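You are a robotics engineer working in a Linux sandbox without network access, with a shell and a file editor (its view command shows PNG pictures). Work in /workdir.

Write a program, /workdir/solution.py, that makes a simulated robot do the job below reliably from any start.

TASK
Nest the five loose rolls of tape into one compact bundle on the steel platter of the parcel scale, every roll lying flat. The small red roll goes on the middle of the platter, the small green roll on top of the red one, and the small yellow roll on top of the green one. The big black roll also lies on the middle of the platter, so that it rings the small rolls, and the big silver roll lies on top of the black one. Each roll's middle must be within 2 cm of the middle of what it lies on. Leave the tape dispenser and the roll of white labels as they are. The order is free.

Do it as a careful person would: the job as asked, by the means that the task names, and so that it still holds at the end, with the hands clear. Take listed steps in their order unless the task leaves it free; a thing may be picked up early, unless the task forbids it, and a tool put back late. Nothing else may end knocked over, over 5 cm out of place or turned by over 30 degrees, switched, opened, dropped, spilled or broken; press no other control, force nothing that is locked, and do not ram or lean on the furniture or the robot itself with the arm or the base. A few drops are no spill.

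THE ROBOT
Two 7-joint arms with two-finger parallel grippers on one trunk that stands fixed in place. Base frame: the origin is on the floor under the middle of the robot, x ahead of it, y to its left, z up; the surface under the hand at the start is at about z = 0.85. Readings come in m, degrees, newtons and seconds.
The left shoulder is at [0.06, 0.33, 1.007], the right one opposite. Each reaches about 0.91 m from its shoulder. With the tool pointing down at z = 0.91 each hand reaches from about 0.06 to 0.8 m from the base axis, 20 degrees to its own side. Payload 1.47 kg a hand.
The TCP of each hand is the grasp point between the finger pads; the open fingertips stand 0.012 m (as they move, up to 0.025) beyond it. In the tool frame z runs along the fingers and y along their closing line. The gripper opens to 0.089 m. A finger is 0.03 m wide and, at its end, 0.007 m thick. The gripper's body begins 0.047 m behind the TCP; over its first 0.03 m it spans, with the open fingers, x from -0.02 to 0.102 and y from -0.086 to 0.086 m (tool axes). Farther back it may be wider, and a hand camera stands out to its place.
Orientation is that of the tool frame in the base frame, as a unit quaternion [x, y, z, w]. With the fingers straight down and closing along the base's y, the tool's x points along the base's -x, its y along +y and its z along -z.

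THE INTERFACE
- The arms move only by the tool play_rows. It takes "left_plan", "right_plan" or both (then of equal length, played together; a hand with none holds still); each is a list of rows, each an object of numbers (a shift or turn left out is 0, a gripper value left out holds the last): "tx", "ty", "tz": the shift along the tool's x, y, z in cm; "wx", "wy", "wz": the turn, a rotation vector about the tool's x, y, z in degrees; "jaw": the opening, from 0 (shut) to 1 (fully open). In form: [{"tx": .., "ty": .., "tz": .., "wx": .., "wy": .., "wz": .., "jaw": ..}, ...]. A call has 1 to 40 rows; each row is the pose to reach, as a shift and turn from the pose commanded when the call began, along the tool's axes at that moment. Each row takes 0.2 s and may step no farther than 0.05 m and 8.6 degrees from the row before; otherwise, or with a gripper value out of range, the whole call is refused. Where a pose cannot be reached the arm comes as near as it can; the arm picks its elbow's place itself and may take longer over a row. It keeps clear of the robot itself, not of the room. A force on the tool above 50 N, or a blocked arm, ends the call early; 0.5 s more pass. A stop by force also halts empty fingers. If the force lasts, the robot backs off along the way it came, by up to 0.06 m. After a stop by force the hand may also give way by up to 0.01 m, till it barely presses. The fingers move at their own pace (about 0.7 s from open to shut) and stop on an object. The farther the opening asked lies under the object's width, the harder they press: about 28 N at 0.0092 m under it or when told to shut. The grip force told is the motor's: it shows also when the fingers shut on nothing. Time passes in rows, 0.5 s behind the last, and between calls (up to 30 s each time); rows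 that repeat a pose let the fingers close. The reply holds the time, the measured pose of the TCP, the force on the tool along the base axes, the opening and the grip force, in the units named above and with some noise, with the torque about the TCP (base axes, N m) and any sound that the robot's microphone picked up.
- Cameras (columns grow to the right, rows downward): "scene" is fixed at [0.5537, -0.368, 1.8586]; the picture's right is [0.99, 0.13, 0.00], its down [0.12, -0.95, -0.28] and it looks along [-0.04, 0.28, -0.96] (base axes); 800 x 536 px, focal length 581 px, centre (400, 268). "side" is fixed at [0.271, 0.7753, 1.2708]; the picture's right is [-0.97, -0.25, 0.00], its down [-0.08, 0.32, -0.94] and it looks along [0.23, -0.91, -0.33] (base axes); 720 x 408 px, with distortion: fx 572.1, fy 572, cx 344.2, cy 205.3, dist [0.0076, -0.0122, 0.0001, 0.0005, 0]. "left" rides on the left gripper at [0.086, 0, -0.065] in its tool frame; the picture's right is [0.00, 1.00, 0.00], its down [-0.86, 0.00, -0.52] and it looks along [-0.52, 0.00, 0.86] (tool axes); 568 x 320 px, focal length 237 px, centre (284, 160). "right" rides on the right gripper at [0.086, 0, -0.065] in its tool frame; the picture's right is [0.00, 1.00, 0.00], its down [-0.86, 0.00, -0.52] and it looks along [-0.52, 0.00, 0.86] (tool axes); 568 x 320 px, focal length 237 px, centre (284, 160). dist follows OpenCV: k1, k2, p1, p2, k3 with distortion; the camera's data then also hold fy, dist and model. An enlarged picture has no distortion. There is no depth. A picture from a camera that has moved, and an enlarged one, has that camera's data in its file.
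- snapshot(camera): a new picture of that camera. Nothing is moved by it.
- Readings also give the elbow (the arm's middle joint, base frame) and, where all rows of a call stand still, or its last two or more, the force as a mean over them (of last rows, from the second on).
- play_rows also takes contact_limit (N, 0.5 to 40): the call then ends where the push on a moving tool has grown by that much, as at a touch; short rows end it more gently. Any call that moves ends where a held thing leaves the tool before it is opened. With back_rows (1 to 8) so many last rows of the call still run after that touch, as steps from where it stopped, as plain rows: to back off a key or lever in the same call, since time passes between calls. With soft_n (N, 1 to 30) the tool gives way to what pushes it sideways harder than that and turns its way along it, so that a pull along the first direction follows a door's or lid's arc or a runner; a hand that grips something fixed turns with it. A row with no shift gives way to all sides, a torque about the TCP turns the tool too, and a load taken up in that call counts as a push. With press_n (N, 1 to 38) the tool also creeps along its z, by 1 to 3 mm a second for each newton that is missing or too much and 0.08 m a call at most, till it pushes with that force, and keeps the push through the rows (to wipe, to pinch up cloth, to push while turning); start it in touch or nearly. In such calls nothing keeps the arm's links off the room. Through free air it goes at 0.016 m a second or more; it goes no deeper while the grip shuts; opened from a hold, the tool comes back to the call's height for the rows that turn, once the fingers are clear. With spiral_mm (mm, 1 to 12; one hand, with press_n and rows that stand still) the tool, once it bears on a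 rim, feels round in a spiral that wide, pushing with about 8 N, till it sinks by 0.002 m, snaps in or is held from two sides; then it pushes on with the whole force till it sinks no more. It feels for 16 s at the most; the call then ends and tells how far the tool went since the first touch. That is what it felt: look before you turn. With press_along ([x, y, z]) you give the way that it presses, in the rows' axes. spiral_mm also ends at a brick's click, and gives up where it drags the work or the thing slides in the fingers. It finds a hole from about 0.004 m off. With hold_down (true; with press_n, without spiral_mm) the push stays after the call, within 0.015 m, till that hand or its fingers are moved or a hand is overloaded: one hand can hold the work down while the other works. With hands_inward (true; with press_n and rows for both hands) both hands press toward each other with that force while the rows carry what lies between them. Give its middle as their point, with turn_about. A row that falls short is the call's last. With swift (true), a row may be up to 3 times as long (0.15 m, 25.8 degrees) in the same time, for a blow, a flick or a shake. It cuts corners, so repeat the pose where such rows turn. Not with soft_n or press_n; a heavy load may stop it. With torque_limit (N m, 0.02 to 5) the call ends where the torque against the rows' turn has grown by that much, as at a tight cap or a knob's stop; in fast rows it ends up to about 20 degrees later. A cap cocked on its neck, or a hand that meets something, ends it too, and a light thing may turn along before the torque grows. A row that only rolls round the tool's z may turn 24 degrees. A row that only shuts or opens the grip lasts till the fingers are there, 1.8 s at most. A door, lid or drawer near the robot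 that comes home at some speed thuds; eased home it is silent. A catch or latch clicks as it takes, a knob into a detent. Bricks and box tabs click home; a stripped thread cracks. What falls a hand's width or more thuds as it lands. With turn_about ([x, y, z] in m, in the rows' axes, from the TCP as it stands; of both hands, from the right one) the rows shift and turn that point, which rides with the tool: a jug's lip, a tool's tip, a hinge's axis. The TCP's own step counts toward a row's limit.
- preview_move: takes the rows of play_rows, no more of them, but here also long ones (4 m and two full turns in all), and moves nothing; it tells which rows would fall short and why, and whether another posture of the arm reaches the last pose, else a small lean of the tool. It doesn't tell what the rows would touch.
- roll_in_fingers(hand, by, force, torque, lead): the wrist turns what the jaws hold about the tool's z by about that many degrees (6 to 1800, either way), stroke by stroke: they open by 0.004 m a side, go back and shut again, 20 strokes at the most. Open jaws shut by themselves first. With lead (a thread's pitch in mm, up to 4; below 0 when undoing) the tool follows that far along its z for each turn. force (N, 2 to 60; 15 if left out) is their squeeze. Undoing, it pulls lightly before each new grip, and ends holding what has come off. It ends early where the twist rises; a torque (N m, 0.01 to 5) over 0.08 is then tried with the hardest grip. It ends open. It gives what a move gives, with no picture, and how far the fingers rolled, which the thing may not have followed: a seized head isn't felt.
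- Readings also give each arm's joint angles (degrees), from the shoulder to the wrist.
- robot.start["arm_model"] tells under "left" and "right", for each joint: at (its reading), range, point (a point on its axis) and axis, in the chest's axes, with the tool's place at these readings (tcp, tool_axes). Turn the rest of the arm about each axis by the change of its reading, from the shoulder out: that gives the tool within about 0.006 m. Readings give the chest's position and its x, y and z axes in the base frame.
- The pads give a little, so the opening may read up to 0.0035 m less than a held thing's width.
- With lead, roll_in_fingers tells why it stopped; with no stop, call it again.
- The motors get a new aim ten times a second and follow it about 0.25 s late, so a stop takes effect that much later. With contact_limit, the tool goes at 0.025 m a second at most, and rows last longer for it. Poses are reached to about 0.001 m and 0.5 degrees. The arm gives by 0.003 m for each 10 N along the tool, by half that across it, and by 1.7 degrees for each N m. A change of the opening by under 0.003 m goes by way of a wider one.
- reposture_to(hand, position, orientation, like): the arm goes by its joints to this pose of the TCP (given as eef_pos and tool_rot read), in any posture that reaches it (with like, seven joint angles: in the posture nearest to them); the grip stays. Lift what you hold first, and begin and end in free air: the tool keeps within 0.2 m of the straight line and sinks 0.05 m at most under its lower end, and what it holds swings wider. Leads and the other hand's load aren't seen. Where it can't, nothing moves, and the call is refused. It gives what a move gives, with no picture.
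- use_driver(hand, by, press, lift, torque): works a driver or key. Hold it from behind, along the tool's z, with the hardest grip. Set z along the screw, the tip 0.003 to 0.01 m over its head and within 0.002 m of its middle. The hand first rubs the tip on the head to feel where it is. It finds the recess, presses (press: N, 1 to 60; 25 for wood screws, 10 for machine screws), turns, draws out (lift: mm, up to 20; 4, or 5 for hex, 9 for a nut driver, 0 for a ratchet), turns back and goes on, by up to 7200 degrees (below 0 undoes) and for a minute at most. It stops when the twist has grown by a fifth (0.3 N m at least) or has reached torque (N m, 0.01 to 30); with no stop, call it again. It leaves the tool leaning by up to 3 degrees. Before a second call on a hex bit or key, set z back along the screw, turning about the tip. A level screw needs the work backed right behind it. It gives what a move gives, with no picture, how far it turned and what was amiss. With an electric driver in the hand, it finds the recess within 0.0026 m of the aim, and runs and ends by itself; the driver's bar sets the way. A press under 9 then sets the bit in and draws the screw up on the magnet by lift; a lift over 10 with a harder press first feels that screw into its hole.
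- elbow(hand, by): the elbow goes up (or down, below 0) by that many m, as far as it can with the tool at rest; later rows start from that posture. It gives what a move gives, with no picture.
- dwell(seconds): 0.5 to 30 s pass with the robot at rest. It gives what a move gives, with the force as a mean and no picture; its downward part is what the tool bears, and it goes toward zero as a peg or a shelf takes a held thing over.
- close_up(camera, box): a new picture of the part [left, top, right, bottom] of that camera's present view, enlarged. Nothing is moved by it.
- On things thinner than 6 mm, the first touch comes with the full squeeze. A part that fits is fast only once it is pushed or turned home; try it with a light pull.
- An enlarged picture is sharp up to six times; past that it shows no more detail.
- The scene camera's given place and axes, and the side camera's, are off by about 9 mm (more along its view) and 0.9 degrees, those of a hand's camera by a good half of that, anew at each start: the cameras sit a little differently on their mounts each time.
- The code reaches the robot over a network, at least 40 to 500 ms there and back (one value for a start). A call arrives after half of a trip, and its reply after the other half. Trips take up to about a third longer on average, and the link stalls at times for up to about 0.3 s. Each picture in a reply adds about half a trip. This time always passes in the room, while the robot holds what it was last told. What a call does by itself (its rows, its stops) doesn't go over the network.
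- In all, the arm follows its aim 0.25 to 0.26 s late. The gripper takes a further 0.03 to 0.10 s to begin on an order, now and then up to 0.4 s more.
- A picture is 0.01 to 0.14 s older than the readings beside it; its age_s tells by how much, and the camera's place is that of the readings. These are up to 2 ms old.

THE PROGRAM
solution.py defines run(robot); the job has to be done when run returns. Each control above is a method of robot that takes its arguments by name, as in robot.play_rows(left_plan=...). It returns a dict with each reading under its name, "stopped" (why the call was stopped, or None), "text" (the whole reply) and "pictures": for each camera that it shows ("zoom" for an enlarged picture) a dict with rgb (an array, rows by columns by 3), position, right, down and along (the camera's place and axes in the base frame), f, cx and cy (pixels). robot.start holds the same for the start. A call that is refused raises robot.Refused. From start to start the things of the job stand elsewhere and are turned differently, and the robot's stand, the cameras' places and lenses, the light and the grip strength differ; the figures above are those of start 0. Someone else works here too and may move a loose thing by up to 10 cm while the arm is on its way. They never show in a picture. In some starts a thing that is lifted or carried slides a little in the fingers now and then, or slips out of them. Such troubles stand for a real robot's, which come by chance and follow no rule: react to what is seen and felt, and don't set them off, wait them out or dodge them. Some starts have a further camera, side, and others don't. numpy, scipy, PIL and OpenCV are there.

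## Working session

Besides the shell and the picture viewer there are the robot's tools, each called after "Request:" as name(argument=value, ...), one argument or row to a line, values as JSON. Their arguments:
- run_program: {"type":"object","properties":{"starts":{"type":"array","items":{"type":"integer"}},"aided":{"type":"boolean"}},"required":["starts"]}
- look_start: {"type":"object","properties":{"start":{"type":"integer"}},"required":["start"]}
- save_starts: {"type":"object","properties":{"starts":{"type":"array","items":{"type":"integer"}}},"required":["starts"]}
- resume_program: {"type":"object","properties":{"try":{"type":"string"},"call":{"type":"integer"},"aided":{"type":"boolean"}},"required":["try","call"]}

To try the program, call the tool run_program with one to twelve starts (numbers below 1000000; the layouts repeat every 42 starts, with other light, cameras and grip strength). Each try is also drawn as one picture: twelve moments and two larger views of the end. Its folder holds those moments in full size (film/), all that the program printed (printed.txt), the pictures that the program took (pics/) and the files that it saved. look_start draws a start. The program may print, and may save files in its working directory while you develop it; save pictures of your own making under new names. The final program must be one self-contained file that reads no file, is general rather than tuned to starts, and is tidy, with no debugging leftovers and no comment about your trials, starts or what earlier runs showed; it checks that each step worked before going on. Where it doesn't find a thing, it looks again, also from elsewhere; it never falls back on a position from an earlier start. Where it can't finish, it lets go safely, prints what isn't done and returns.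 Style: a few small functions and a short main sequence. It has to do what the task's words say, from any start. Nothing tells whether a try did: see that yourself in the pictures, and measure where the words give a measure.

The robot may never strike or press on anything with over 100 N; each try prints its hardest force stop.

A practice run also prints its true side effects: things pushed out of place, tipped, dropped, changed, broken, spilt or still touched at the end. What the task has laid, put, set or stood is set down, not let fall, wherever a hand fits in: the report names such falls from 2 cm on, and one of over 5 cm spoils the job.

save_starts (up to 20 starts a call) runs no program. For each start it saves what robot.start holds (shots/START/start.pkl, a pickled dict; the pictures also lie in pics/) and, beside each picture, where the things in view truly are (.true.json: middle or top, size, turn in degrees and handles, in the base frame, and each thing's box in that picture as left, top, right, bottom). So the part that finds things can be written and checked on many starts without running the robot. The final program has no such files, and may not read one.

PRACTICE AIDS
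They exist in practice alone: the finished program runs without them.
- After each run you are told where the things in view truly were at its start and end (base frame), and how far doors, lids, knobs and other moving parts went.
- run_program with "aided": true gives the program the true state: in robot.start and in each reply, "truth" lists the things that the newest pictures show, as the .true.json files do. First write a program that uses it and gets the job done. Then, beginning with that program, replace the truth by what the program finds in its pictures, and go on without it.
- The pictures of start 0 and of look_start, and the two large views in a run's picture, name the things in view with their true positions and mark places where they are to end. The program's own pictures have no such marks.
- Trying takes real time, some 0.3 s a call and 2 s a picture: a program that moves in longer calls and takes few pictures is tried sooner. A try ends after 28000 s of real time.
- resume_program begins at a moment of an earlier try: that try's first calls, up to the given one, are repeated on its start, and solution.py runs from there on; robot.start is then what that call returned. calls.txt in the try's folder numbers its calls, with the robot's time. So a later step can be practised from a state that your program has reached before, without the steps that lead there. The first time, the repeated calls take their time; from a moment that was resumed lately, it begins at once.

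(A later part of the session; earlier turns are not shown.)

View /workdir/pics/m0.png

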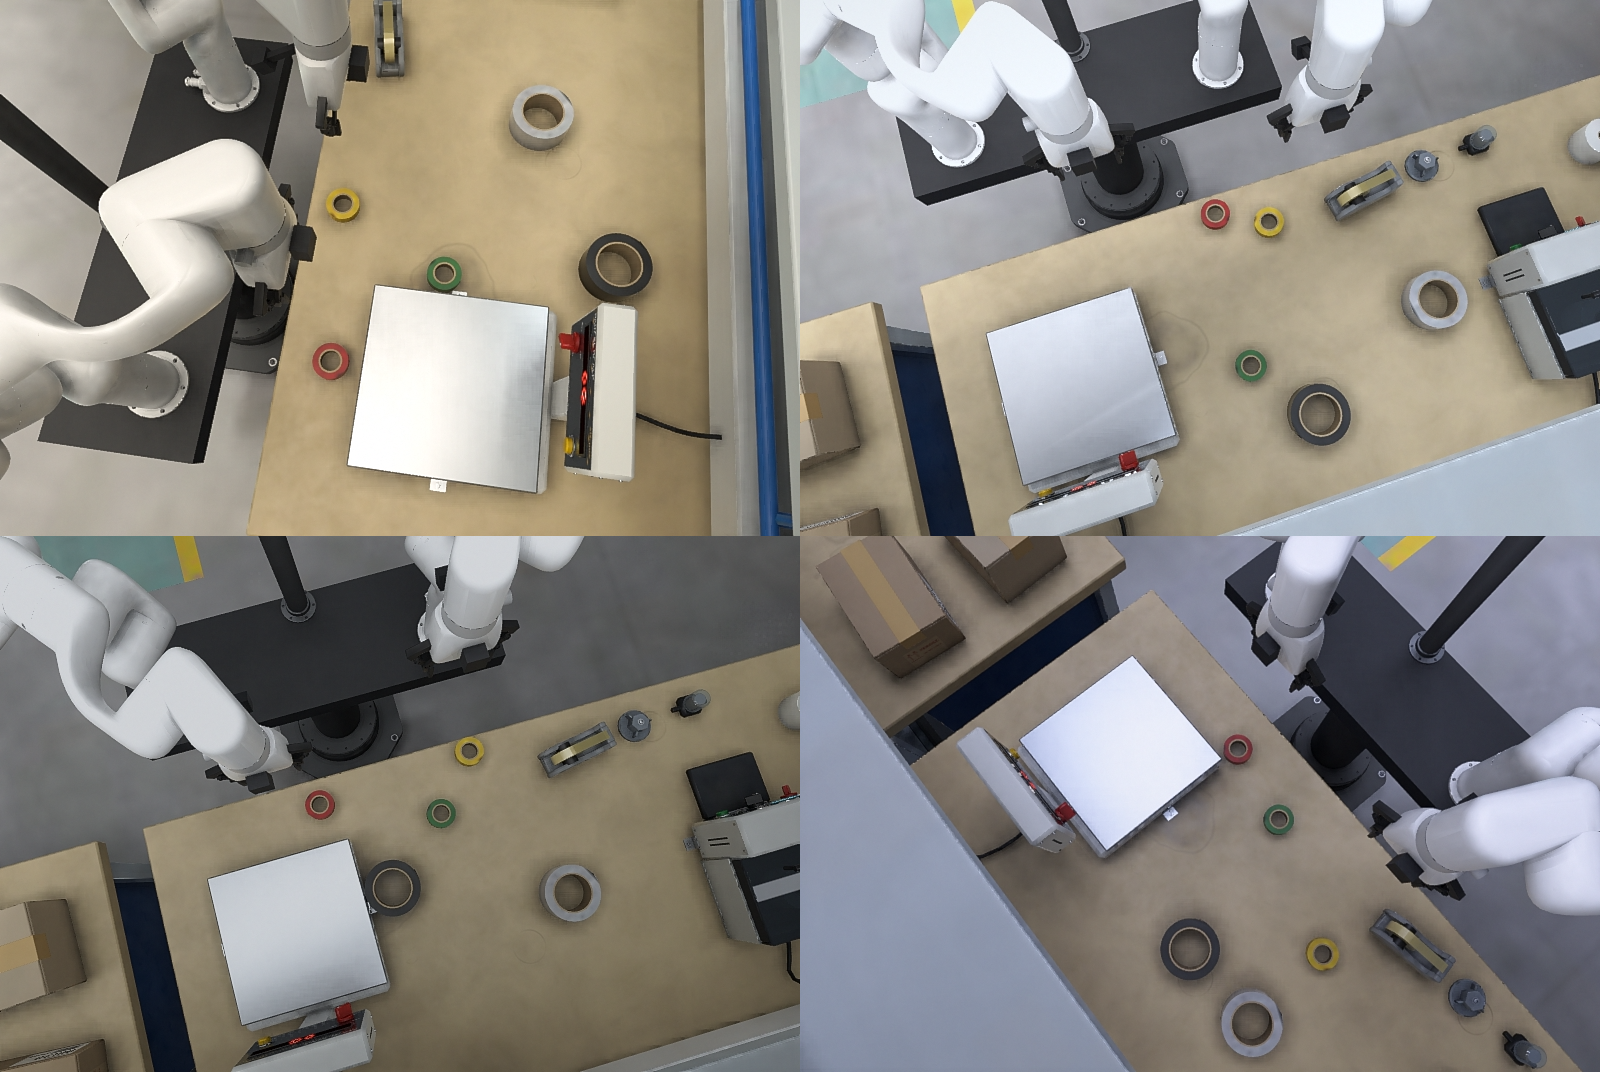

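View /workdir/pics/m4.png

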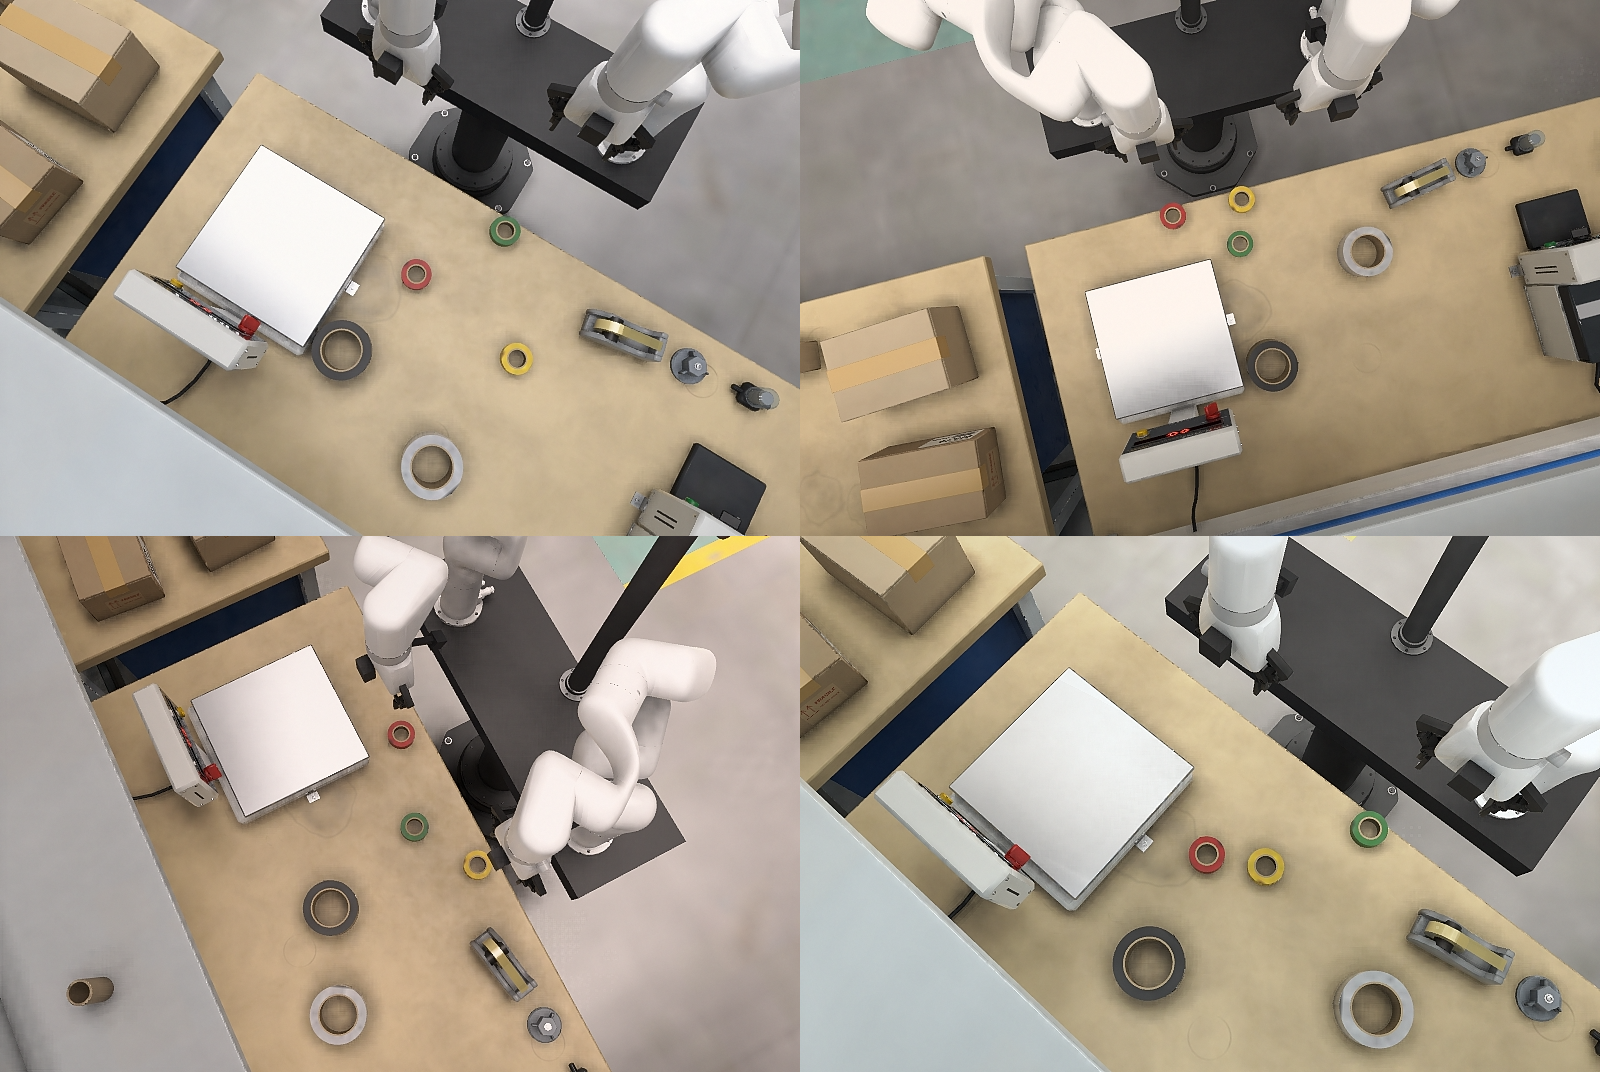

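```bash
cd /workdir; python3 -c "
import cv2,numpy as np
ims=[cv2.resize(cv2.imread(f'shots/{s}/pics/000_scene.png'),(533,357),interpolation=cv2.INTER_AREA) for s in range(8,20)]
cv2.imwrite('pics/mrest.png',np.vstack([np.hstack(ims[k:k+3]) for k in range(0,12,3)]))
ims=[cv2.resize(cv2.imread(f'shots/{s}/pics/000_side.png'),(533,302),interpolation=cv2.INTER_AREA) for s in range(1,13)]
cv2.imwrite('pics/mside.png',np.vstack([np.hstack(ims[k:k+3]) for k in range(0,12,3)]))
"
```

```text
(no output)
```

View /workdir/pics/mrest.png

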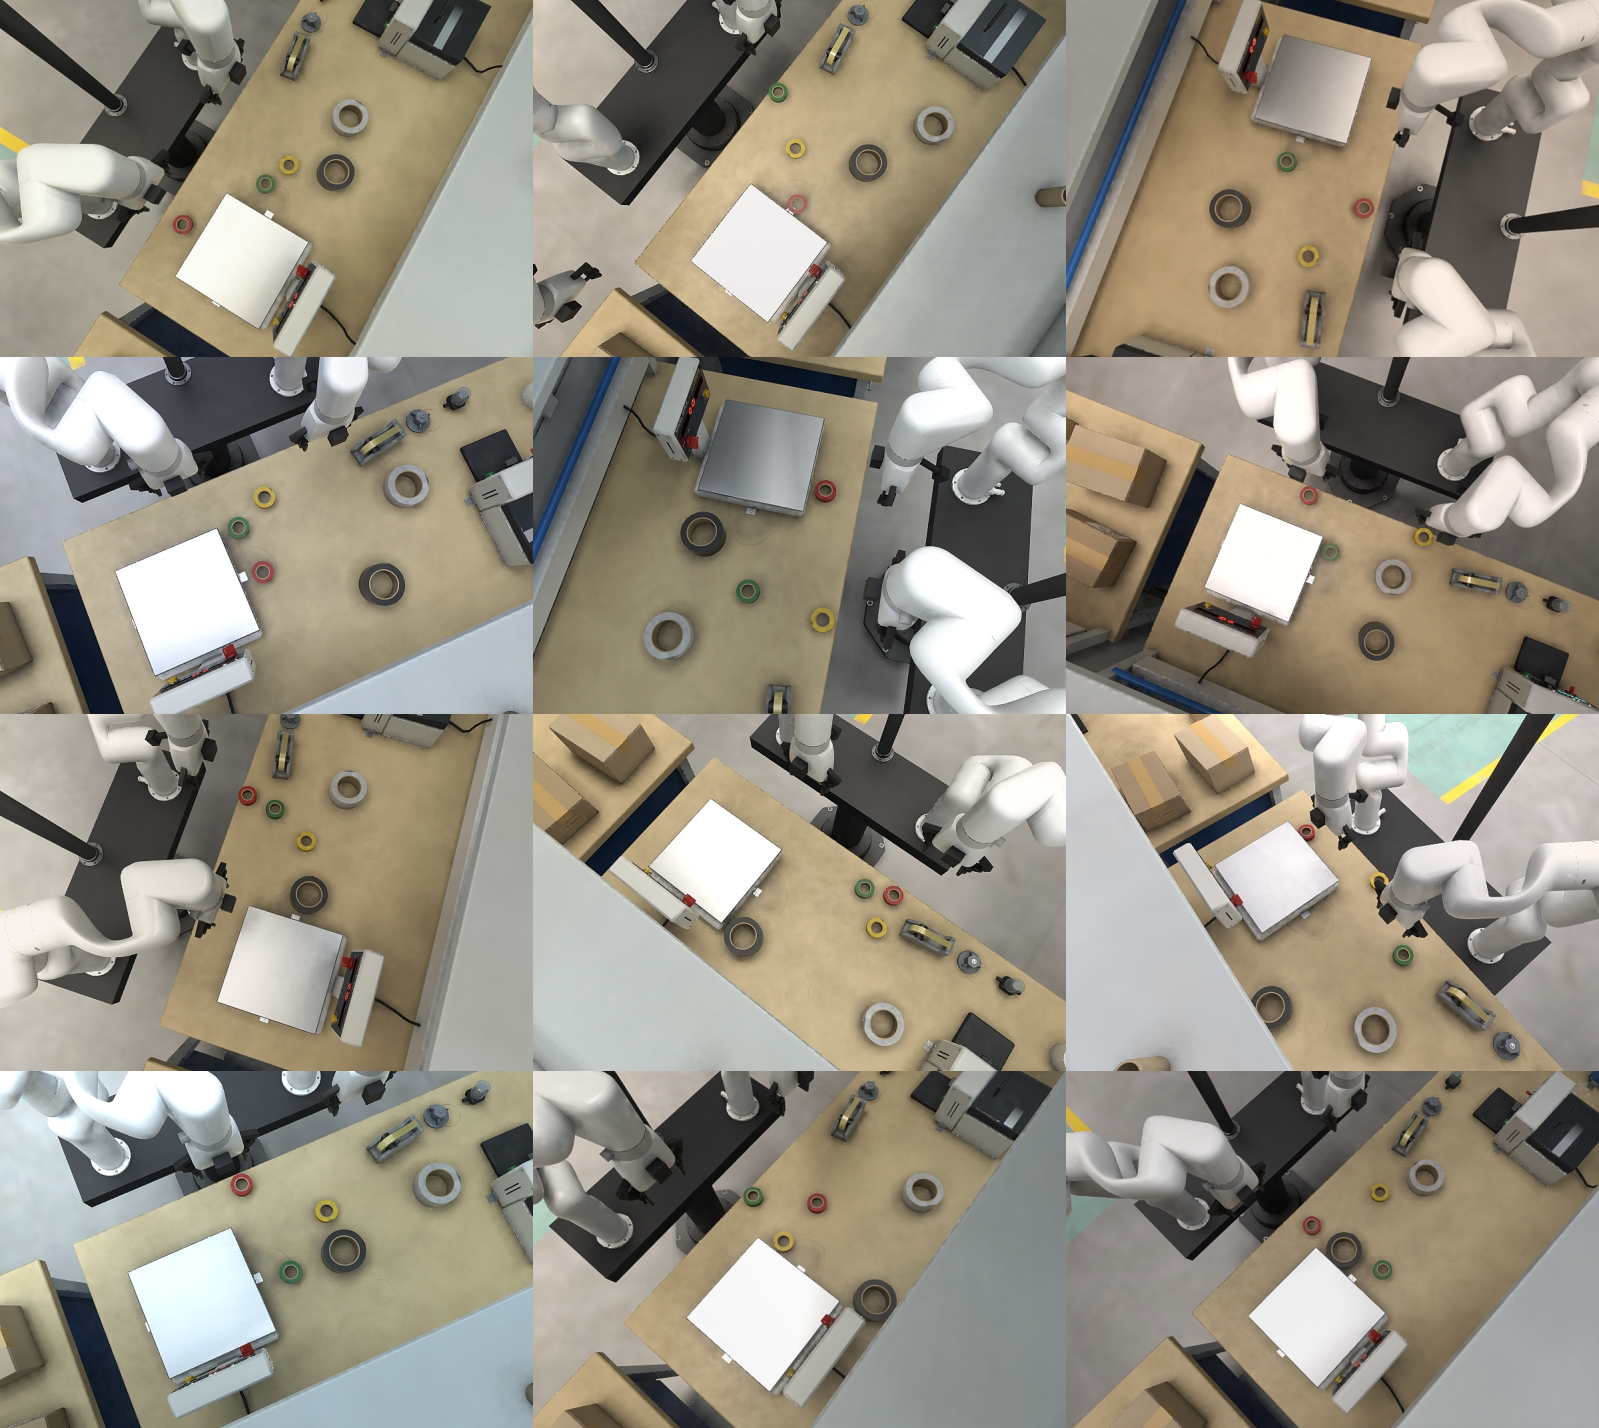

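View /workdir/pics/mside.png

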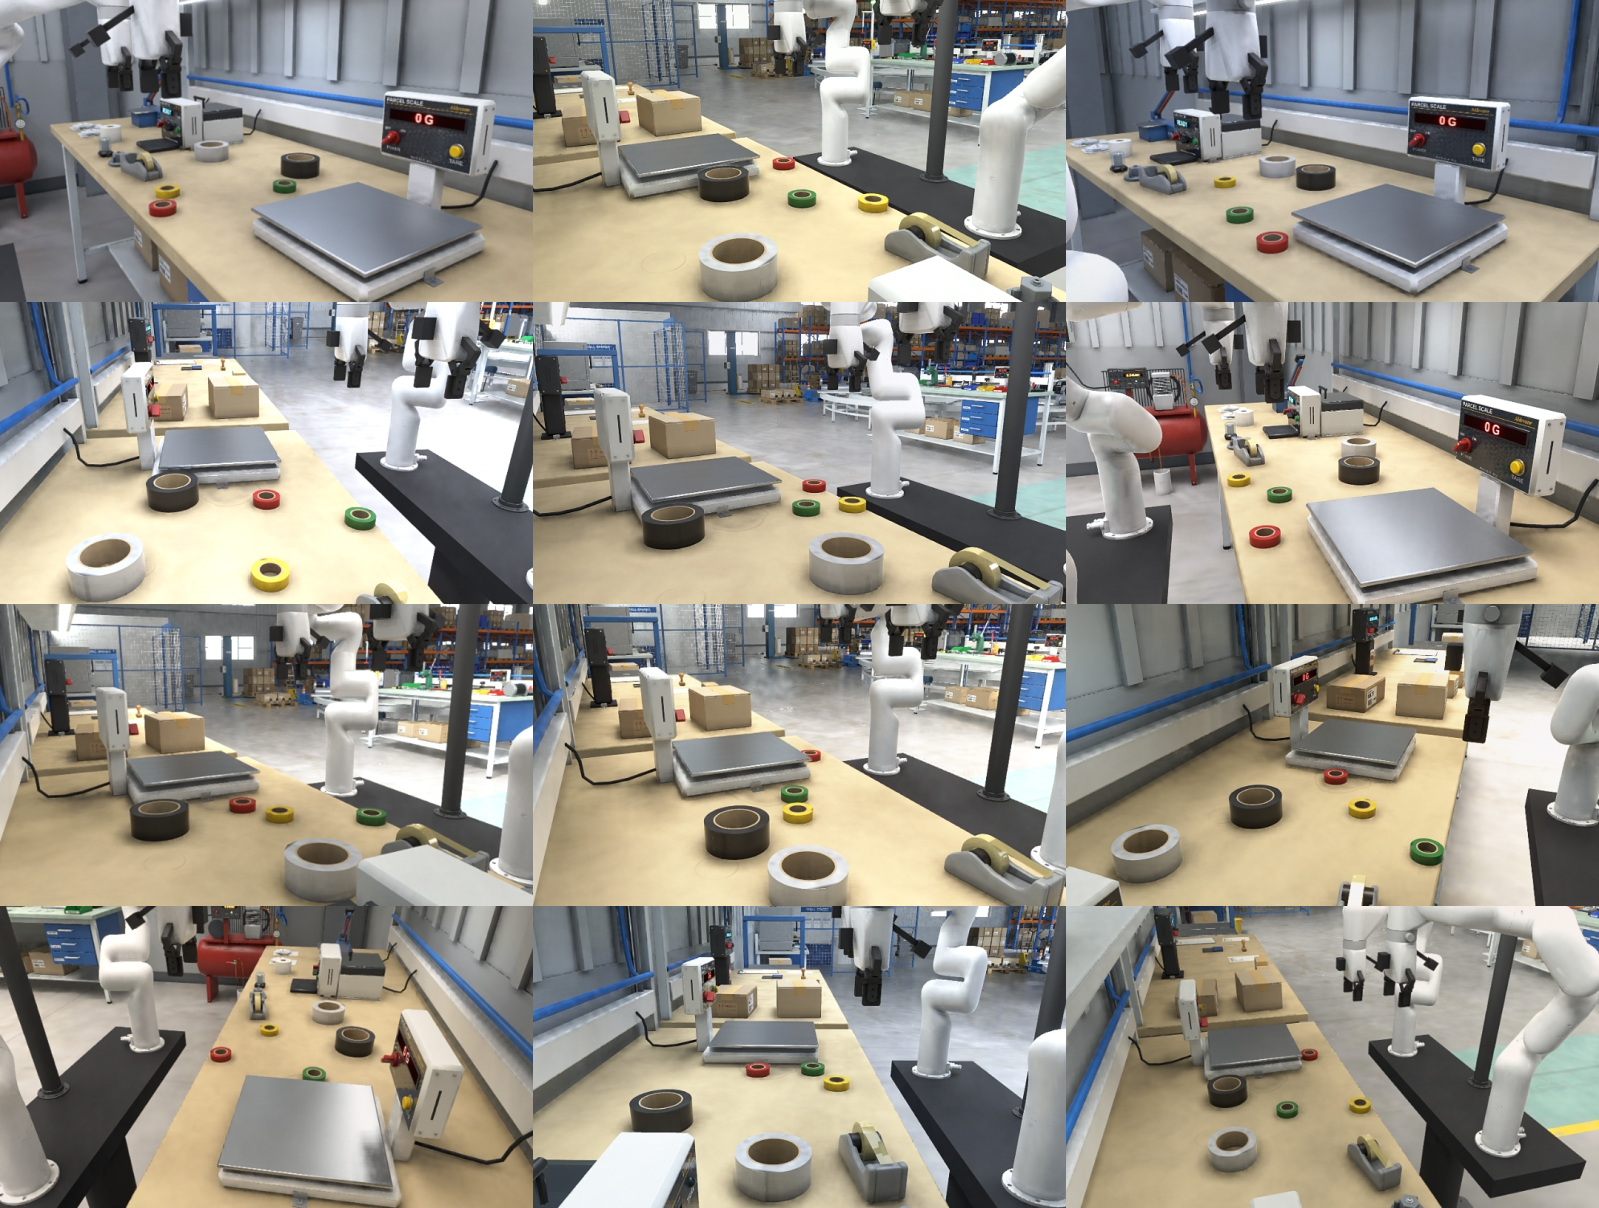

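```bash
cd /workdir; mkdir -p dev; cat > dev/base.py <<'E'
import numpy as np, pickle, time
from scipy.spatial.transform import Rotation as Rot

def tool(yaw, tilt=0.0):
    """tool x (camera side) points to azimuth yaw; tool leans toward it by tilt"""
    return Rot.from_euler('z', yaw, degrees=True) * Rot.from_euler('yx', [tilt, 180], degrees=True)

def tip(w):
    return np.sqrt(0.055**2-(w/2-0.009)**2)-0.0299

class Dev:
    def __init__(s, robot):
        s.r=robot; s.last=robot.start; s.log=[]; s.truth=robot.start.get('truth')
    def upd(s, rep, tag=''):
        s.last=rep
        if rep.get('truth'): s.truth=rep['truth']
        s.log.append((tag,rep))
        return rep
    def pose(s,h):
        return np.array(s.last[h+'_eef_pos']), Rot.from_quat(s.last[h+'_tool_rot'])
    def move(s,h,p,R=None,jaw=None,step=0.04,hold=0,tag='',**kw):
        p0,R0=s.pose(h)
        R=R0 if R is None else R
        d=R0.inv().apply(np.array(p)-p0); w=(R0.inv()*R).as_rotvec(degrees=True)
        n=int(max(1,np.ceil(np.linalg.norm(d)/step),np.ceil(np.linalg.norm(w)/8)))
        rows=[]
        for k in list(range(1,n+1))+[n]*hold:
            row=dict(zip(['tx','ty','tz','wx','wy','wz'],map(float,np.r_[d*100,w]*k/n)))
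            if jaw is not None: row['jaw']=jaw
            rows.append(row)
        rep=s.upd(s.r.play_rows(**{h+'_plan':rows},**kw),tag)
        p1,R1=s.pose(h)
        print(tag,h,'t',rep['t'],'at',p1,'err',np.round((p1-p)*1000,1),round(np.degrees((R1.inv()*R).magnitude()),2),'w',rep[h+'_width'],'ff',rep[h+'_finger_force'],'F',rep[h+'_ft_force'],'T',rep[h+'_wrist_torque'],'J',rep[h+'_joint angles'],rep['stopped'],list(rep.get('pictures',{})))
        return rep
    def jaw(s,h,j,tag='jaw'):
        rep=s.upd(s.r.play_rows(**{h+'_plan':[{'jaw':j}]}),tag)
        print(tag,h,'t',rep['t'],'at',rep[h+'_eef_pos'],'w',rep[h+'_width'],'ff',rep[h+'_finger_force'],'F',rep[h+'_ft_force'],rep['stopped'],list(rep.get('pictures',{})))
        return rep
    def repost(s,h,p,R,like):
        rep=s.upd(s.r.reposture_to(hand=h,position=list(map(float,p)),orientation=list(map(float,R.as_quat())),like=like),'repost')
        print('repost',h,rep['t'],rep[h+'_eef_pos'],rep[h+'_joint angles'],rep['stopped'])
        return rep
    def snap(s,c,tag='snap'):
        rep=s.r.snapshot(camera=c); s.log.append((tag,rep))
        if rep.get('truth'): s.truth=rep['truth']
        return rep
    def save(s):
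        pickle.dump(s.log,open('log.pkl','wb'))
E
cat > dev/e1.py <<'E'
def run(robot):
    D=Dev(robot)
    try:
        print(tool(0).as_matrix(), tool(0,30).as_matrix())
        D.repost('left',[0.35,0.45,1.1],tool(0),[0,0,0,90,0,90,0])
        D.repost('right',[0.40,-0.25,1.1],tool(0),[0,0,0,90,0,90,0])
        print(D.last['text'])
        r=D.snap('right'); print(r['text'], list(r))
        print(robot.preview_move(right_plan=[{'tx':30},{'tx':35},{'tx':45}])['text'])
        r=D.move('right',[0.55,-0.27,1.1],tool(0),tag='platter'); print(r['text'])
        D.move('right',[0.61,-0.27,1.1],tool(90),tag='platter')
        D.move('right',[0.61,-0.27,1.1],tool(-90),tag='platter')
        red=np.array([0.402,-0.256,0.85])
        D.move('right',red+[0,0,0.14],tool(-170+180-10),tag='above')
        D.move('right',red+[0,0,0.14],tool(-130),tag='above')
        D.move('right',red+[0,0,0.08],tool(-130),tag='above')
        D.move('right',red+[0,0,0.08],tool(-130),jaw=0.85,tag='above')
        D.move('right',red+[0,0,tip(0.062)+0.003],tool(-130),tag='down',contact_limit=8)
        D.jaw('right',0.0)
        D.move('right',red+[0,0,0.12],tag='lift')
        r=robot.dwell(seconds=1); print(r['text'])
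        D.move('right',[0.61,-0.27,0.97],tool(-90),tag='carry')
        D.move('right',[0.61,-0.27,0.92],tool(-90),tag='set',contact_limit=4)
        D.jaw('right',0.85)
        D.move('right',[0.61,-0.27,1.0],tool(-90),tag='up')
        r=robot.close_up(camera='right',box=[184,100,384,260]); print(r['text']); D.log.append(('zoom',r))
        print(D.truth)
    finally:
        D.save()
E
cat dev/base.py dev/e1.py > solution.py
```

```text
(no output)
```

Request:
run_program(
  starts=[0],
  aided=true,
)

```text
start 0: the program ran to its end; ended at 42 s after 20 calls; force stops 0; side effects: none; picture: runs/002_start0/film.png
truly, at the start (base frame, m): insulating tape middle [0.402, -0.256, 0.859], turned 118.0 degrees; parcel scale platter top [0.61, -0.27, 0.908], turned -90.0 degrees; insulating tape middle [0.578, -0.074, 0.859], turned -50.0 degrees; duct tape middle [0.877, -0.026, 0.874], turned 142.0 degrees; insulating tape middle [0.375, 0.035, 0.859], turned 48.0 degrees; duct tape middle [0.726, 0.259, 0.874], turned 130.0 degrees; parcel scale pan middle [0.61, -0.27, 0.904], slid to -0.0 (shut -0.002, open 0.012); tape dispenser middle [0.41, 0.4, 0.886], turned -80.0 degrees; parcel scale power switch middle [0.767, -0.2, 1.025], turned to 90.0 degrees (shut 0.0, open 90.0)
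truly, at the end (base frame, m): insulating tape middle [0.61, -0.269, 0.917], turned 158.0 degrees; parcel scale platter top [0.61, -0.27, 0.908], turned -90.0 degrees; insulating tape middle [0.578, -0.074, 0.859], turned -50.0 degrees; duct tape middle [0.877, -0.026, 0.874], turned 142.0 degrees; insulating tape middle [0.375, 0.035, 0.859], turned 48.0 degrees; duct tape middle [0.726, 0.259, 0.874], turned 130.0 degrees; parcel scale pan middle [0.61, -0.27, 0.904], slid to 0.0 (shut -0.002, open 0.012); parcel scale power switch middle [0.767, -0.2, 1.025], turned to 90.0 degrees (shut 0.0, open 90.0); parcel scale tare button middle [0.772, -0.345, 1.025], slid to -0.0 (shut 0.0, open 0.004); tape dispenser middle [0.41, 0.4, 0.886], turned -80.0 degrees
truly, parts that move: parcel scale pan slides from -2 (shut) to 12 (open) mm: -0 at the start, -0 to 0.1 on the way, 0 at the end; parcel scale power switch turns from 0 (shut) to 90 (open) degrees: 90 at the start, 90 to 90 on the way, 90 at the end; parcel scale tare button slides from 0 (shut) to 4 (open) mm: -0 at the start, -0 to -0 on the way, -0 at the end; packing bench middle drawer slides from 0 (shut) to 382 (open) mm: 0 at the start, 0 to 0 on the way, 0 at the end
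t_elbow: [-0.0149, -0.3152, 1.2947]
chest position: [0.0, 0.0, 1.007]
chest axes: [[1.0, 0.0, 0.0], [0.0, 1.0, 0.0], [0.0, 0.0, 1.0]]
carry right t 36.5 at [ 0.6134 -0.2644  0.9697] err [ 3.4  5.6 -0.3] 0.36 w 0.0611 ff 27.6 F [0.2, 0.1, -0.1] T [0.04, -0.05, 0.01] J [-3.1, 16.9, 11.5, 95.4, -3.9, 67.9, 99.4] None []
set right t 39.2 at [ 0.6105 -0.2699  0.9316] err [ 0.5  0.1 11.6] 0.11 w 0.0611 ff 28.0 F [0.2, -0.2, 0.6] T [0.0, 0.04, -0.01] J [-3.5, 17.9, 11.0, 100.4, -3.7, 62.0, 98.7] stopped in row 2 (right hand): the force on the tool changed by as much as was asked; the commanded pose now lies on the row's line, as far along as the tool got []
jaw right t 40.2 at [0.6103, -0.27, 0.9312] w 0.0751 ff 0.0 F [-0.4, 0.1, -0.2] None []
up right t 41.2 at [ 0.6097 -0.2713  1.0001] err [-0.3 -1.3  0.1] 0.11 w 0.0751 ff 0.0 F [-0.1, 0.2, -0.7] T [0.01, 0.03, 0.0] J [-3.2, 15.2, 10.8, 92.7, -2.9, 72.4, 98.0] None []
2.00 times; it has an f, cx and cy of its own
[{'name': 'insulating tape', 'centre': [0.61, -0.269, 0.917], 'size': [0.062, 0.062, 0.019], 'yaw': 158.0, 'tilt': 0, 'foot_top_z': [0.908, 0.927]}, {'name': 'parcel scale platter', 'top': [0.61, -0.27, 0.908], 'size': [0.29, 0.29], 'yaw': -90.0}, {'name': 'insulating tape', 'centre': [0.578, -0.074, 0.859], 'size': [0.062, 0.062, 0.019], 'yaw': -50.0, 'tilt': 0, 'foot_top_z': [0.85, 0.869]}, {'name': 'duct tape', 'centre': [0.877, -0.026, 0.874], 'size': [0.115, 0.115, 0.048], 'yaw': 142.0, 'tilt': 0, 'foot_top_z': [0.85, 0.898]}, {'name': 'insulating tape', 'centre': [0.375, 0.035, 0.859], 'size': [0.062, 0.062, 0.019], 'yaw': 48.0, 'tilt': 0, 'foot_top_z': [0.85, 0.869]}, {'name': 'duct tape', 'centre': [0.726, 0.259, 0.874], 'size': [0.115, 0.115, 0.048], 'yaw': 130.0, 'tilt': 0, 'foot_top_z': [0.85, 0.898]}, {'name':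 'parcel scale pan', 'centre': [0.61, -0.27, 0.904], 'moves': 'slides', 'axis': [0.0, 0.0, -1.0], 'now': 0.0, 'shut_open': [-0.002, 0.012]}, {'name': 'parcel scale power switch', 'centre': [0.767, -0.2, 1.025], 'handles': [[0.76, -0.2, 1.025]], 'moves': 'turns', 'axis': [1.0, 0.0, 0.0], 'pivot': [0.778, -0.2, 1.025], 'now': 90.0, 'shut_open': [0.0, 90.0]}, {'name': 'parcel scale tare button', 'centre': [0.772, -0.345, 1.025], 'handles': [[0.767, -0.345, 1.025]], 'moves': 'slides', 'axis': [1.0, 0.0, 0.0], 'now': -0.0, 'shut_open': [0.0, 0.004]}, {'name': 'tape dispenser', 'centre': [0.41, 0.4, 0.886], 'size': [0.15, 0.058, 0.072], 'yaw': -80.0, 'tilt': 0, 'foot_top_z': [0.85, 0.922]}]
```

```bash
cd /workdir; ls runs/* runs/002_start0/pics; cat runs/002_start0/calls.txt; cut -c1-330 runs/002_start0/printed.txt | grep -v -E '^(left_|right_|chest)' | head -70
```

```text
runs/002_start0:
calls.txt
film
film.png
log.pkl
pics
printed.txt
solution.py

runs/002_start0/pics:
000_left.json
000_left.png
000_right.json
000_right.png
000_scene.json
000_scene.png
000_side.json
000_side.png
004_right.json
004_right.png
025_zoom.json
025_zoom.png
1 3.5 s reposture_to
2 7.2 s reposture_to
3 7.3 s snapshot
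4 7.6 s preview_move
5 9.0 s play_rows
6 12.1 s play_rows
7 17.3 s play_rows
8 20.5 s play_rows
9 24.6 s play_rows
10 25.6 s play_rows
11 27.0 s play_rows
12 29.9 s play_rows
13 31.5 s play_rows
14 32.7 s play_rows
15 34.4 s dwell
16 36.5 s play_rows
17 39.2 s play_rows
18 40.2 s play_rows
19 41.2 s play_rows
20 41.4 s close_up
[[ 1.0000000e+00  0.0000000e+00  0.0000000e+00]
 [ 0.0000000e+00 -1.0000000e+00 -1.2246468e-16]
 [ 0.0000000e+00  1.2246468e-16 -1.0000000e+00]] [[ 8.66025404e-01  0.00000000e+00  5.00000000e-01]
 [ 6.12323400e-17 -1.00000000e+00 -1.06057524e-16]
 [ 5.00000000e-01  1.22464680e-16 -8.66025404e-01]]
repost left 3.5 [0.3496, 0.4507, 1.1001] [-8.7, -32.1, -9.8, 123.9, -5.1, 87.6, -16.9] None
repost right 7.2 [0.4006, -0.2501, 1.1] [6.3, -24.6, 5.3, 118.8, 2.1, 85.7, 11.3] None
t: 7.2
taken ['stopped', 'text', 'taken', 'truth', 'pictures']
right hand would fall short: row 1, 2, 3 (row 1: the arm is stretched; short by 0.015 m and 0.0 degrees; no clear posture reaches the last pose from here)
platter right t 9.0 at [ 0.5522 -0.2706  1.0988] err [ 2.2 -0.6 -1.2] 0.23 w 0.0886 ff 0.1 F [-0.4, 0.8, 0.7] T [-0.01, -0.01, 0.02] J [4.0, 3.9, 3.0, 90.6, -0.2, 85.5, 6.9] None []
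t: 9.0
right joints allow a turn about the tool's z of: [160.0, -180.0]
platter right t 12.1 at [ 0.6074 -0.2688  1.1012] err [-2.6  1.2  1.2] 0.14 w 0.0886 ff 0.0 F [0.2, 0.7, 0.2] T [-0.02, 0.01, 0.03] J [-0.4, 16.3, 8.7, 74.4, -2.4, 89.6, -82.0] None []
platter right t 17.3 at [ 0.6109 -0.2693  1.0997] err [ 0.9  0.7 -0.3] 0.23 w 0.0886 ff 0.0 F [0.1, 0.2, -0.2] T [0.0, 0.01, 0.04] J [13.6, 16.8, -9.4, 74.1, 2.9, 89.1, 94.5] None []
above right t 20.5 at [ 0.3974 -0.2575  0.989 ] err [-4.6 -1.5 -1. ] 0.36 w 0.0886 ff 0.1 F [0.3, -0.1, 0.1] T [0.0, 0.01, -0.01] J [19.9, -25.3, -6.8, 137.5, -3.1, 67.8, 14.6] None []
above right t 24.6 at [ 0.4064 -0.2553  0.9924] err [4.4 0.7 2.4] 0.4 w 0.0886 ff 0.1 F [0.1, -0.3, 0.3] T [0.02, 0.0, 0.02] J [-2.3, -24.2, 12.5, 135.7, 5.7, 67.8, 137.4] None []
above right t 25.6 at [ 0.4022 -0.2541  0.9303] err [0.2 1.9 0.3] 0.46 w 0.0886 ff 0.0 F [-1.4, -0.2, 0.3] T [0.01, -0.02, 0.07] J [-2.3, -21.2, 14.2, 143.6, 5.7, 57.3, 138.0] None []
above right t 27.0 at [ 0.4014 -0.2573  0.9294] err [-0.6 -1.3 -0.6] 0.4 w 0.0758 ff 0.0 F [0.5, -0.6, 0.4] T [0.03, 0.0, 0.0] J [-2.3, -21.4, 13.5, 144.1, 6.0, 57.1, 136.6] None []
down right t 29.9 at [ 0.402  -0.257   0.8731] err [ 0.  -1.  -0.4] 0.33 w 0.0758 ff 0.1 F [0.2, 0.1, -0.2] T [-0.01, 0.0, -0.03] J [-2.8, -15.8, 14.8, 149.5, 5.8, 45.7, 137.7] None []
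jaw right t 31.5 at [0.4019, -0.257, 0.8733] w 0.0611 ff 28.0 F [0.0, 0.8, -0.4] None []
lift right t 32.7 at [ 0.4    -0.2572  0.9705] err [-2.  -1.2  0.5] 0.0 w 0.0611 ff 27.4 F [0.2, -0.1, -1.4] T [0.01, 0.02, 0.0] J [-2.9, -24.7, 13.3, 139.7, 6.4, 64.4, 136.6] None []
t: 34.4
carry right t 36.5 at [ 0.6134 -0.2644  0.9697] err [ 3.4  5.6 -0.3] 0.36 w 0.0611 ff 27.6 F [0.2, 0.1, -0.1] T [0.04, -0.05, 0.01] J [-3.1, 16.9, 11.5, 95.4, -3.9, 67.9, 99.4] None []
set right t 39.2 at [ 0.6105 -0.2699  0.9316] err [ 0.5  0.1 11.6] 0.11 w 0.0611 ff 28.0 F [0.2, -0.2, 0.6] T [0.0, 0.04, -0.01] J [-3.5, 17.9, 11.0, 100.4, -3.7, 62.0, 98.7] stopped in row 2 (right hand): the force on the tool changed by as much as was asked; the commanded pose now lies on the row's line, as far along as the to
jaw right t 40.2 at [0.6103, -0.27, 0.9312] w 0.0751 ff 0.0 F [-0.4, 0.1, -0.2] None []
up right t 41.2 at [ 0.6097 -0.2713  1.0001] err [-0.3 -1.3  0.1] 0.11 w 0.0751 ff 0.0 F [-0.1, 0.2, -0.7] T [0.01, 0.03, 0.0] J [-3.2, 15.2, 10.8, 92.7, -2.9, 72.4, 98.0] None []
2.00 times; it has an f, cx and cy of its own
[{'name': 'insulating tape', 'centre': [0.61, -0.269, 0.917], 'size': [0.062, 0.062, 0.019], 'yaw': 158.0, 'tilt': 0, 'foot_top_z': [0.908, 0.927]}, {'name': 'parcel scale platter', 'top': [0.61, -0.27, 0.908], 'size': [0.29, 0.29], 'yaw': -90.0}, {'name': 'insulating tape', 'centre': [0.578, -0.074, 0.859], 'size': [0.062, 0.06
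```

View /workdir/runs/002_start0/film.png

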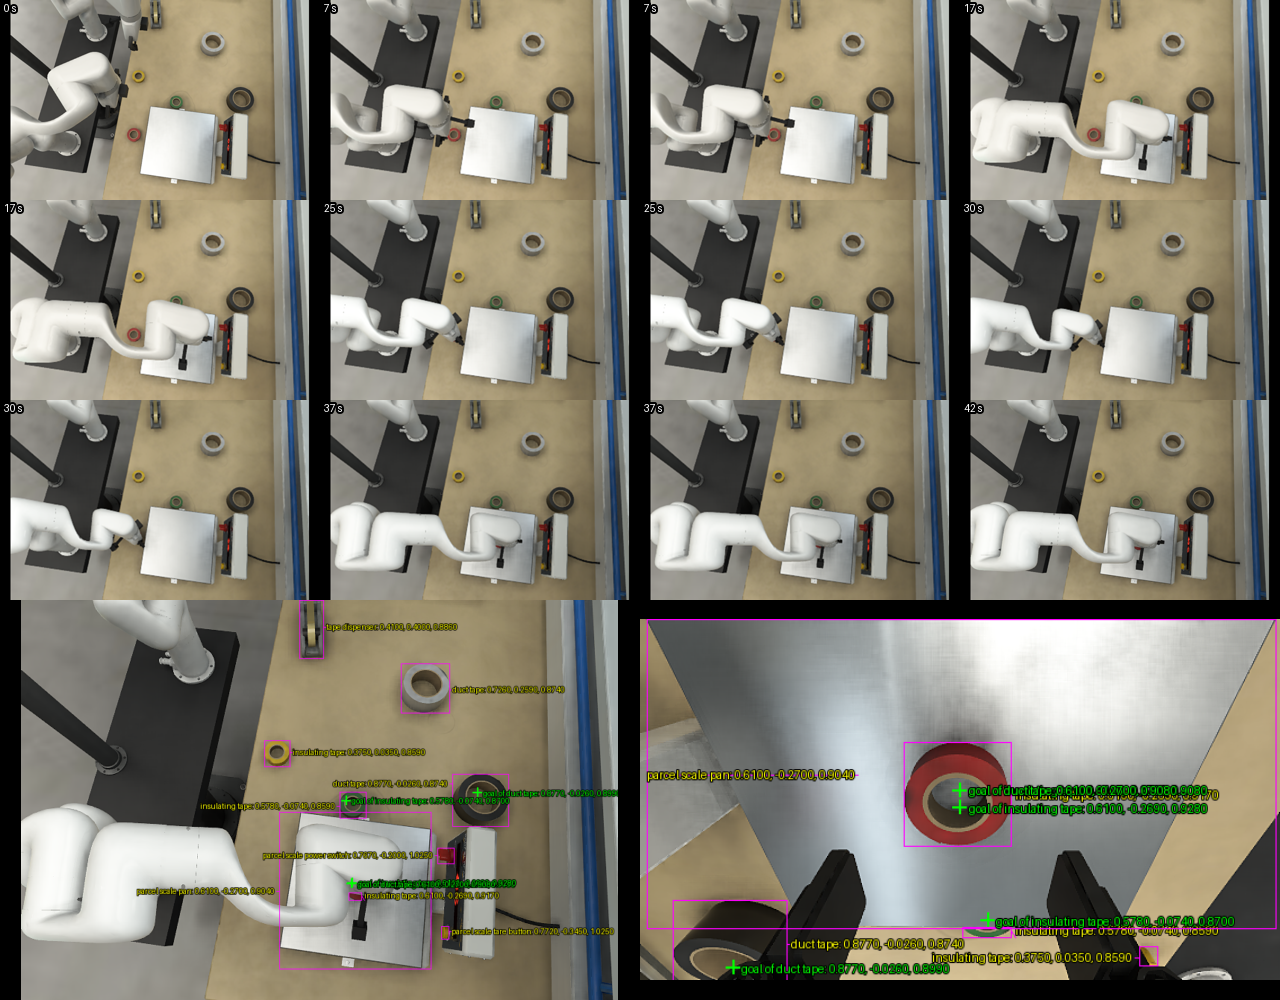

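```bash
cd /workdir; python3 - <<'E'
s=open('dev/base.py').read()
s=s.replace("s.truth=robot.start.get('truth')\n","s.truth=robot.start.get('truth'); s.cmd={h:s.pose(h) for h in ('left','right')}\n",1)
s=s.replace("p0,R0=s.pose(h)\n        R=R0","p0,R0=s.cmd[h]\n        R=R0")
s=s.replace("p1,R1=s.pose(h)\n","p1,R1=s.pose(h)\n        s.cmd[h]=(p1,R1) if rep['stopped'] else (np.array(p,float),R)\n")
s=s.replace("        print('repost',h","        s.cmd[h]=(np.array(p,float),R)\n        print('repost',h")
s=s.replace(",rep['stopped'],list(rep.get('pictures',{})))",",(rep['stopped'] or '')[:90])")
s=s.replace("s.log.append((tag,rep))\n        if rep.get","rep['state']=s.last; s.log.append((tag,rep))\n        if rep.get")
s+='''    def tr(s,near):
        for t in s.truth:
            if 'tape' in t['name'] and 'disp' not in t['name'] and np.hypot(*(np.array(t['centre'][:2])-near[:2]))<0.12: print('     truth',t['name'],t['centre'],t['tilt'],t['foot_top_z'])
'''
open('dev/base.py','w').write(s)
E
cat > dev/e2.py <<'E'
def run(robot):
    D=Dev(robot); A=np.array
    P=A([0.61,-0.27,0.908])
    def small(p,yaw,zg,ztarget):
        p=A(p)
        D.move('right',p+[0,0,0.14],tool(yaw),jaw=0.9,tag='above'); D.snap('right')
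        D.move('right',p+[0,0,0.08],tool(yaw),tag='above',hold=1); D.snap('right')
        D.move('right',p+[0,0,tip(0.062)+zg],tag='down',contact_limit=8)
        D.jaw('right',0.0); D.snap('right')
        D.move('right',A([p[0],p[1],1.02]),tag='lift')
        D.move('right',[0.61,-0.27,1.02],tool(-90),tag='carry',hold=2); D.snap('right'); D.tr(P)
        D.move('right',[0.61,-0.27,ztarget+tip(0.062)+zg+0.012],tag='near'); D.snap('right')
        D.move('right',[0.61,-0.27,ztarget+tip(0.062)+zg-0.005],tag='set',contact_limit=4)
        D.jaw('right',0.85)
        D.move('right',[0.61,-0.27,ztarget+0.1],tag='up'); D.snap('right'); D.tr(P)
    def bigpose(c,yaw,tilt,depth,side,zbase):
        R=tool(yaw,tilt); t=np.radians(tilt)
        fwd=A([np.cos(np.radians(yaw)),np.sin(np.radians(yaw)),0]); y=R.apply([0,1,0])
        back=depth*np.tan(t); front=0.03*np.cos(t)
        corner=A([c[0],c[1],zbase+0.048-depth])+fwd*(back-front)/2+side*y*(0.0575+np.sqrt(0.038**2-((back+front)/2)**2))/2
        return corner+R.apply([0.015,0,-0.025]),R
    try:
        D.repost('left',[0.35,0.45,1.1],tool(0),[0,0,0,90,0,90,0])
        D.repost('right',[0.40,-0.25,1.1],tool(0),[0,0,0,90,0,90,0])
        D.snap('scene'); D.snap('right')
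        D.move('right',[0.58,-0.27,1.13],tool(0),tag='platter',hold=1); D.snap('right')
        D.move('right',[0.61,-0.27,1.13],tool(90),tag='platter',hold=1); D.snap('right')
        D.move('right',[0.61,-0.27,1.13],tool(-90),tag='platter',hold=1); D.snap('right')
        small([0.402,-0.256,0.85],0,0.003,0.908)
        D.move('right',[0.578,-0.074,1.05],tool(-90),tag='x')
        small([0.578,-0.074,0.85],90,0.003,0.927) if False else small([0.578,-0.074,0.85],-90,0.003,0.927)
        D.move('right',[0.55,-0.1,1.05],tool(20),tag='x')
        c=A([0.877,-0.026,0.85])
        p,R=bigpose(c,25,50,0.02,-1,0.85); print('far pose',p)
        D.move('right',p+[-0.03,-0.01,0.12],R,jaw=0.55,tag='farlook',hold=1); D.snap('right')
        D.move('right',p+[0,0,0.05],R,tag='farabove',hold=1); D.snap('right')
        D.move('right',p,R,tag='fardown',contact_limit=8); D.snap('right')
        D.jaw('right',0.0); D.snap('right'); D.tr(c)
        D.log.append(('zoom',robot.close_up(camera='side',box=[60,120,260,290])))
        D.move('right',p+[0,0,0.04],R,tag='lift',hold=3); D.snap('right'); D.tr(c)
        c2=A([0.6,0.03,0.85]); p2,R2=bigpose(c2,35,50,0.02,-1,0.85)
        D.move('right',p+[-0.1,0.05,0.08],R,tag='back')
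        D.move('right',p2+[0,0,0.08],R2,tag='back',hold=2); D.snap('right'); D.tr(c2)
        D.move('right',p2+[0,0,0.02],R2,tag='near')
        D.move('right',p2+[0,0,-0.005],R2,tag='set',contact_limit=8)
        D.jaw('right',0.5)
        D.move('right',p2+[0,0,0.12],R2,tag='up'); D.snap('right'); D.tr(c2)
        c=A([t['centre'] for t in D.truth if t['name']=='duct tape' and t['centre'][1]<0.15][0])
        p,R=bigpose(c,35,0,0.009,1,0.85)
        D.move('right',p+[0,0,0.08],R,tag='above',hold=1); D.snap('right')
        D.move('right',p,R,tag='down',contact_limit=8)
        D.jaw('right',0.0); D.snap('right'); D.tr(c)
        D.log.append(('zoom',robot.close_up(camera='side',box=[200,150,400,330])))
        D.move('right',p+[0,0,0.03],R,tag='lift',hold=3); D.snap('right'); D.tr(c)
        D.move('right',p+[0,0,0.12],R,tag='lift',hold=3); D.snap('right'); D.tr(c)
        p,R=bigpose(P,-60,0,0.009,1,0.908)
        D.move('right',p+[0,0,0.062],R,tag='carry',hold=3); D.snap('right'); D.tr(P)
        D.log.append(('zoom',robot.close_up(camera='side',box=[230,80,400,230])))
        D.move('right',p+[0,0,-0.003],R,tag='set',contact_limit=6); D.snap('right'); D.tr(P)
        D.jaw('right',0.4)
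        D.move('right',p+[0,0,0.08],R,tag='up'); D.snap('right'); D.tr(P)
        D.move('right',[0.5,-0.1,1.08],tool(0),tag='x')
        small([0.375,0.035,0.85],0,0.0115,0.946)
    finally:
        D.save()
E
cat dev/base.py dev/e2.py > solution.py
```

```text
(no output)
```

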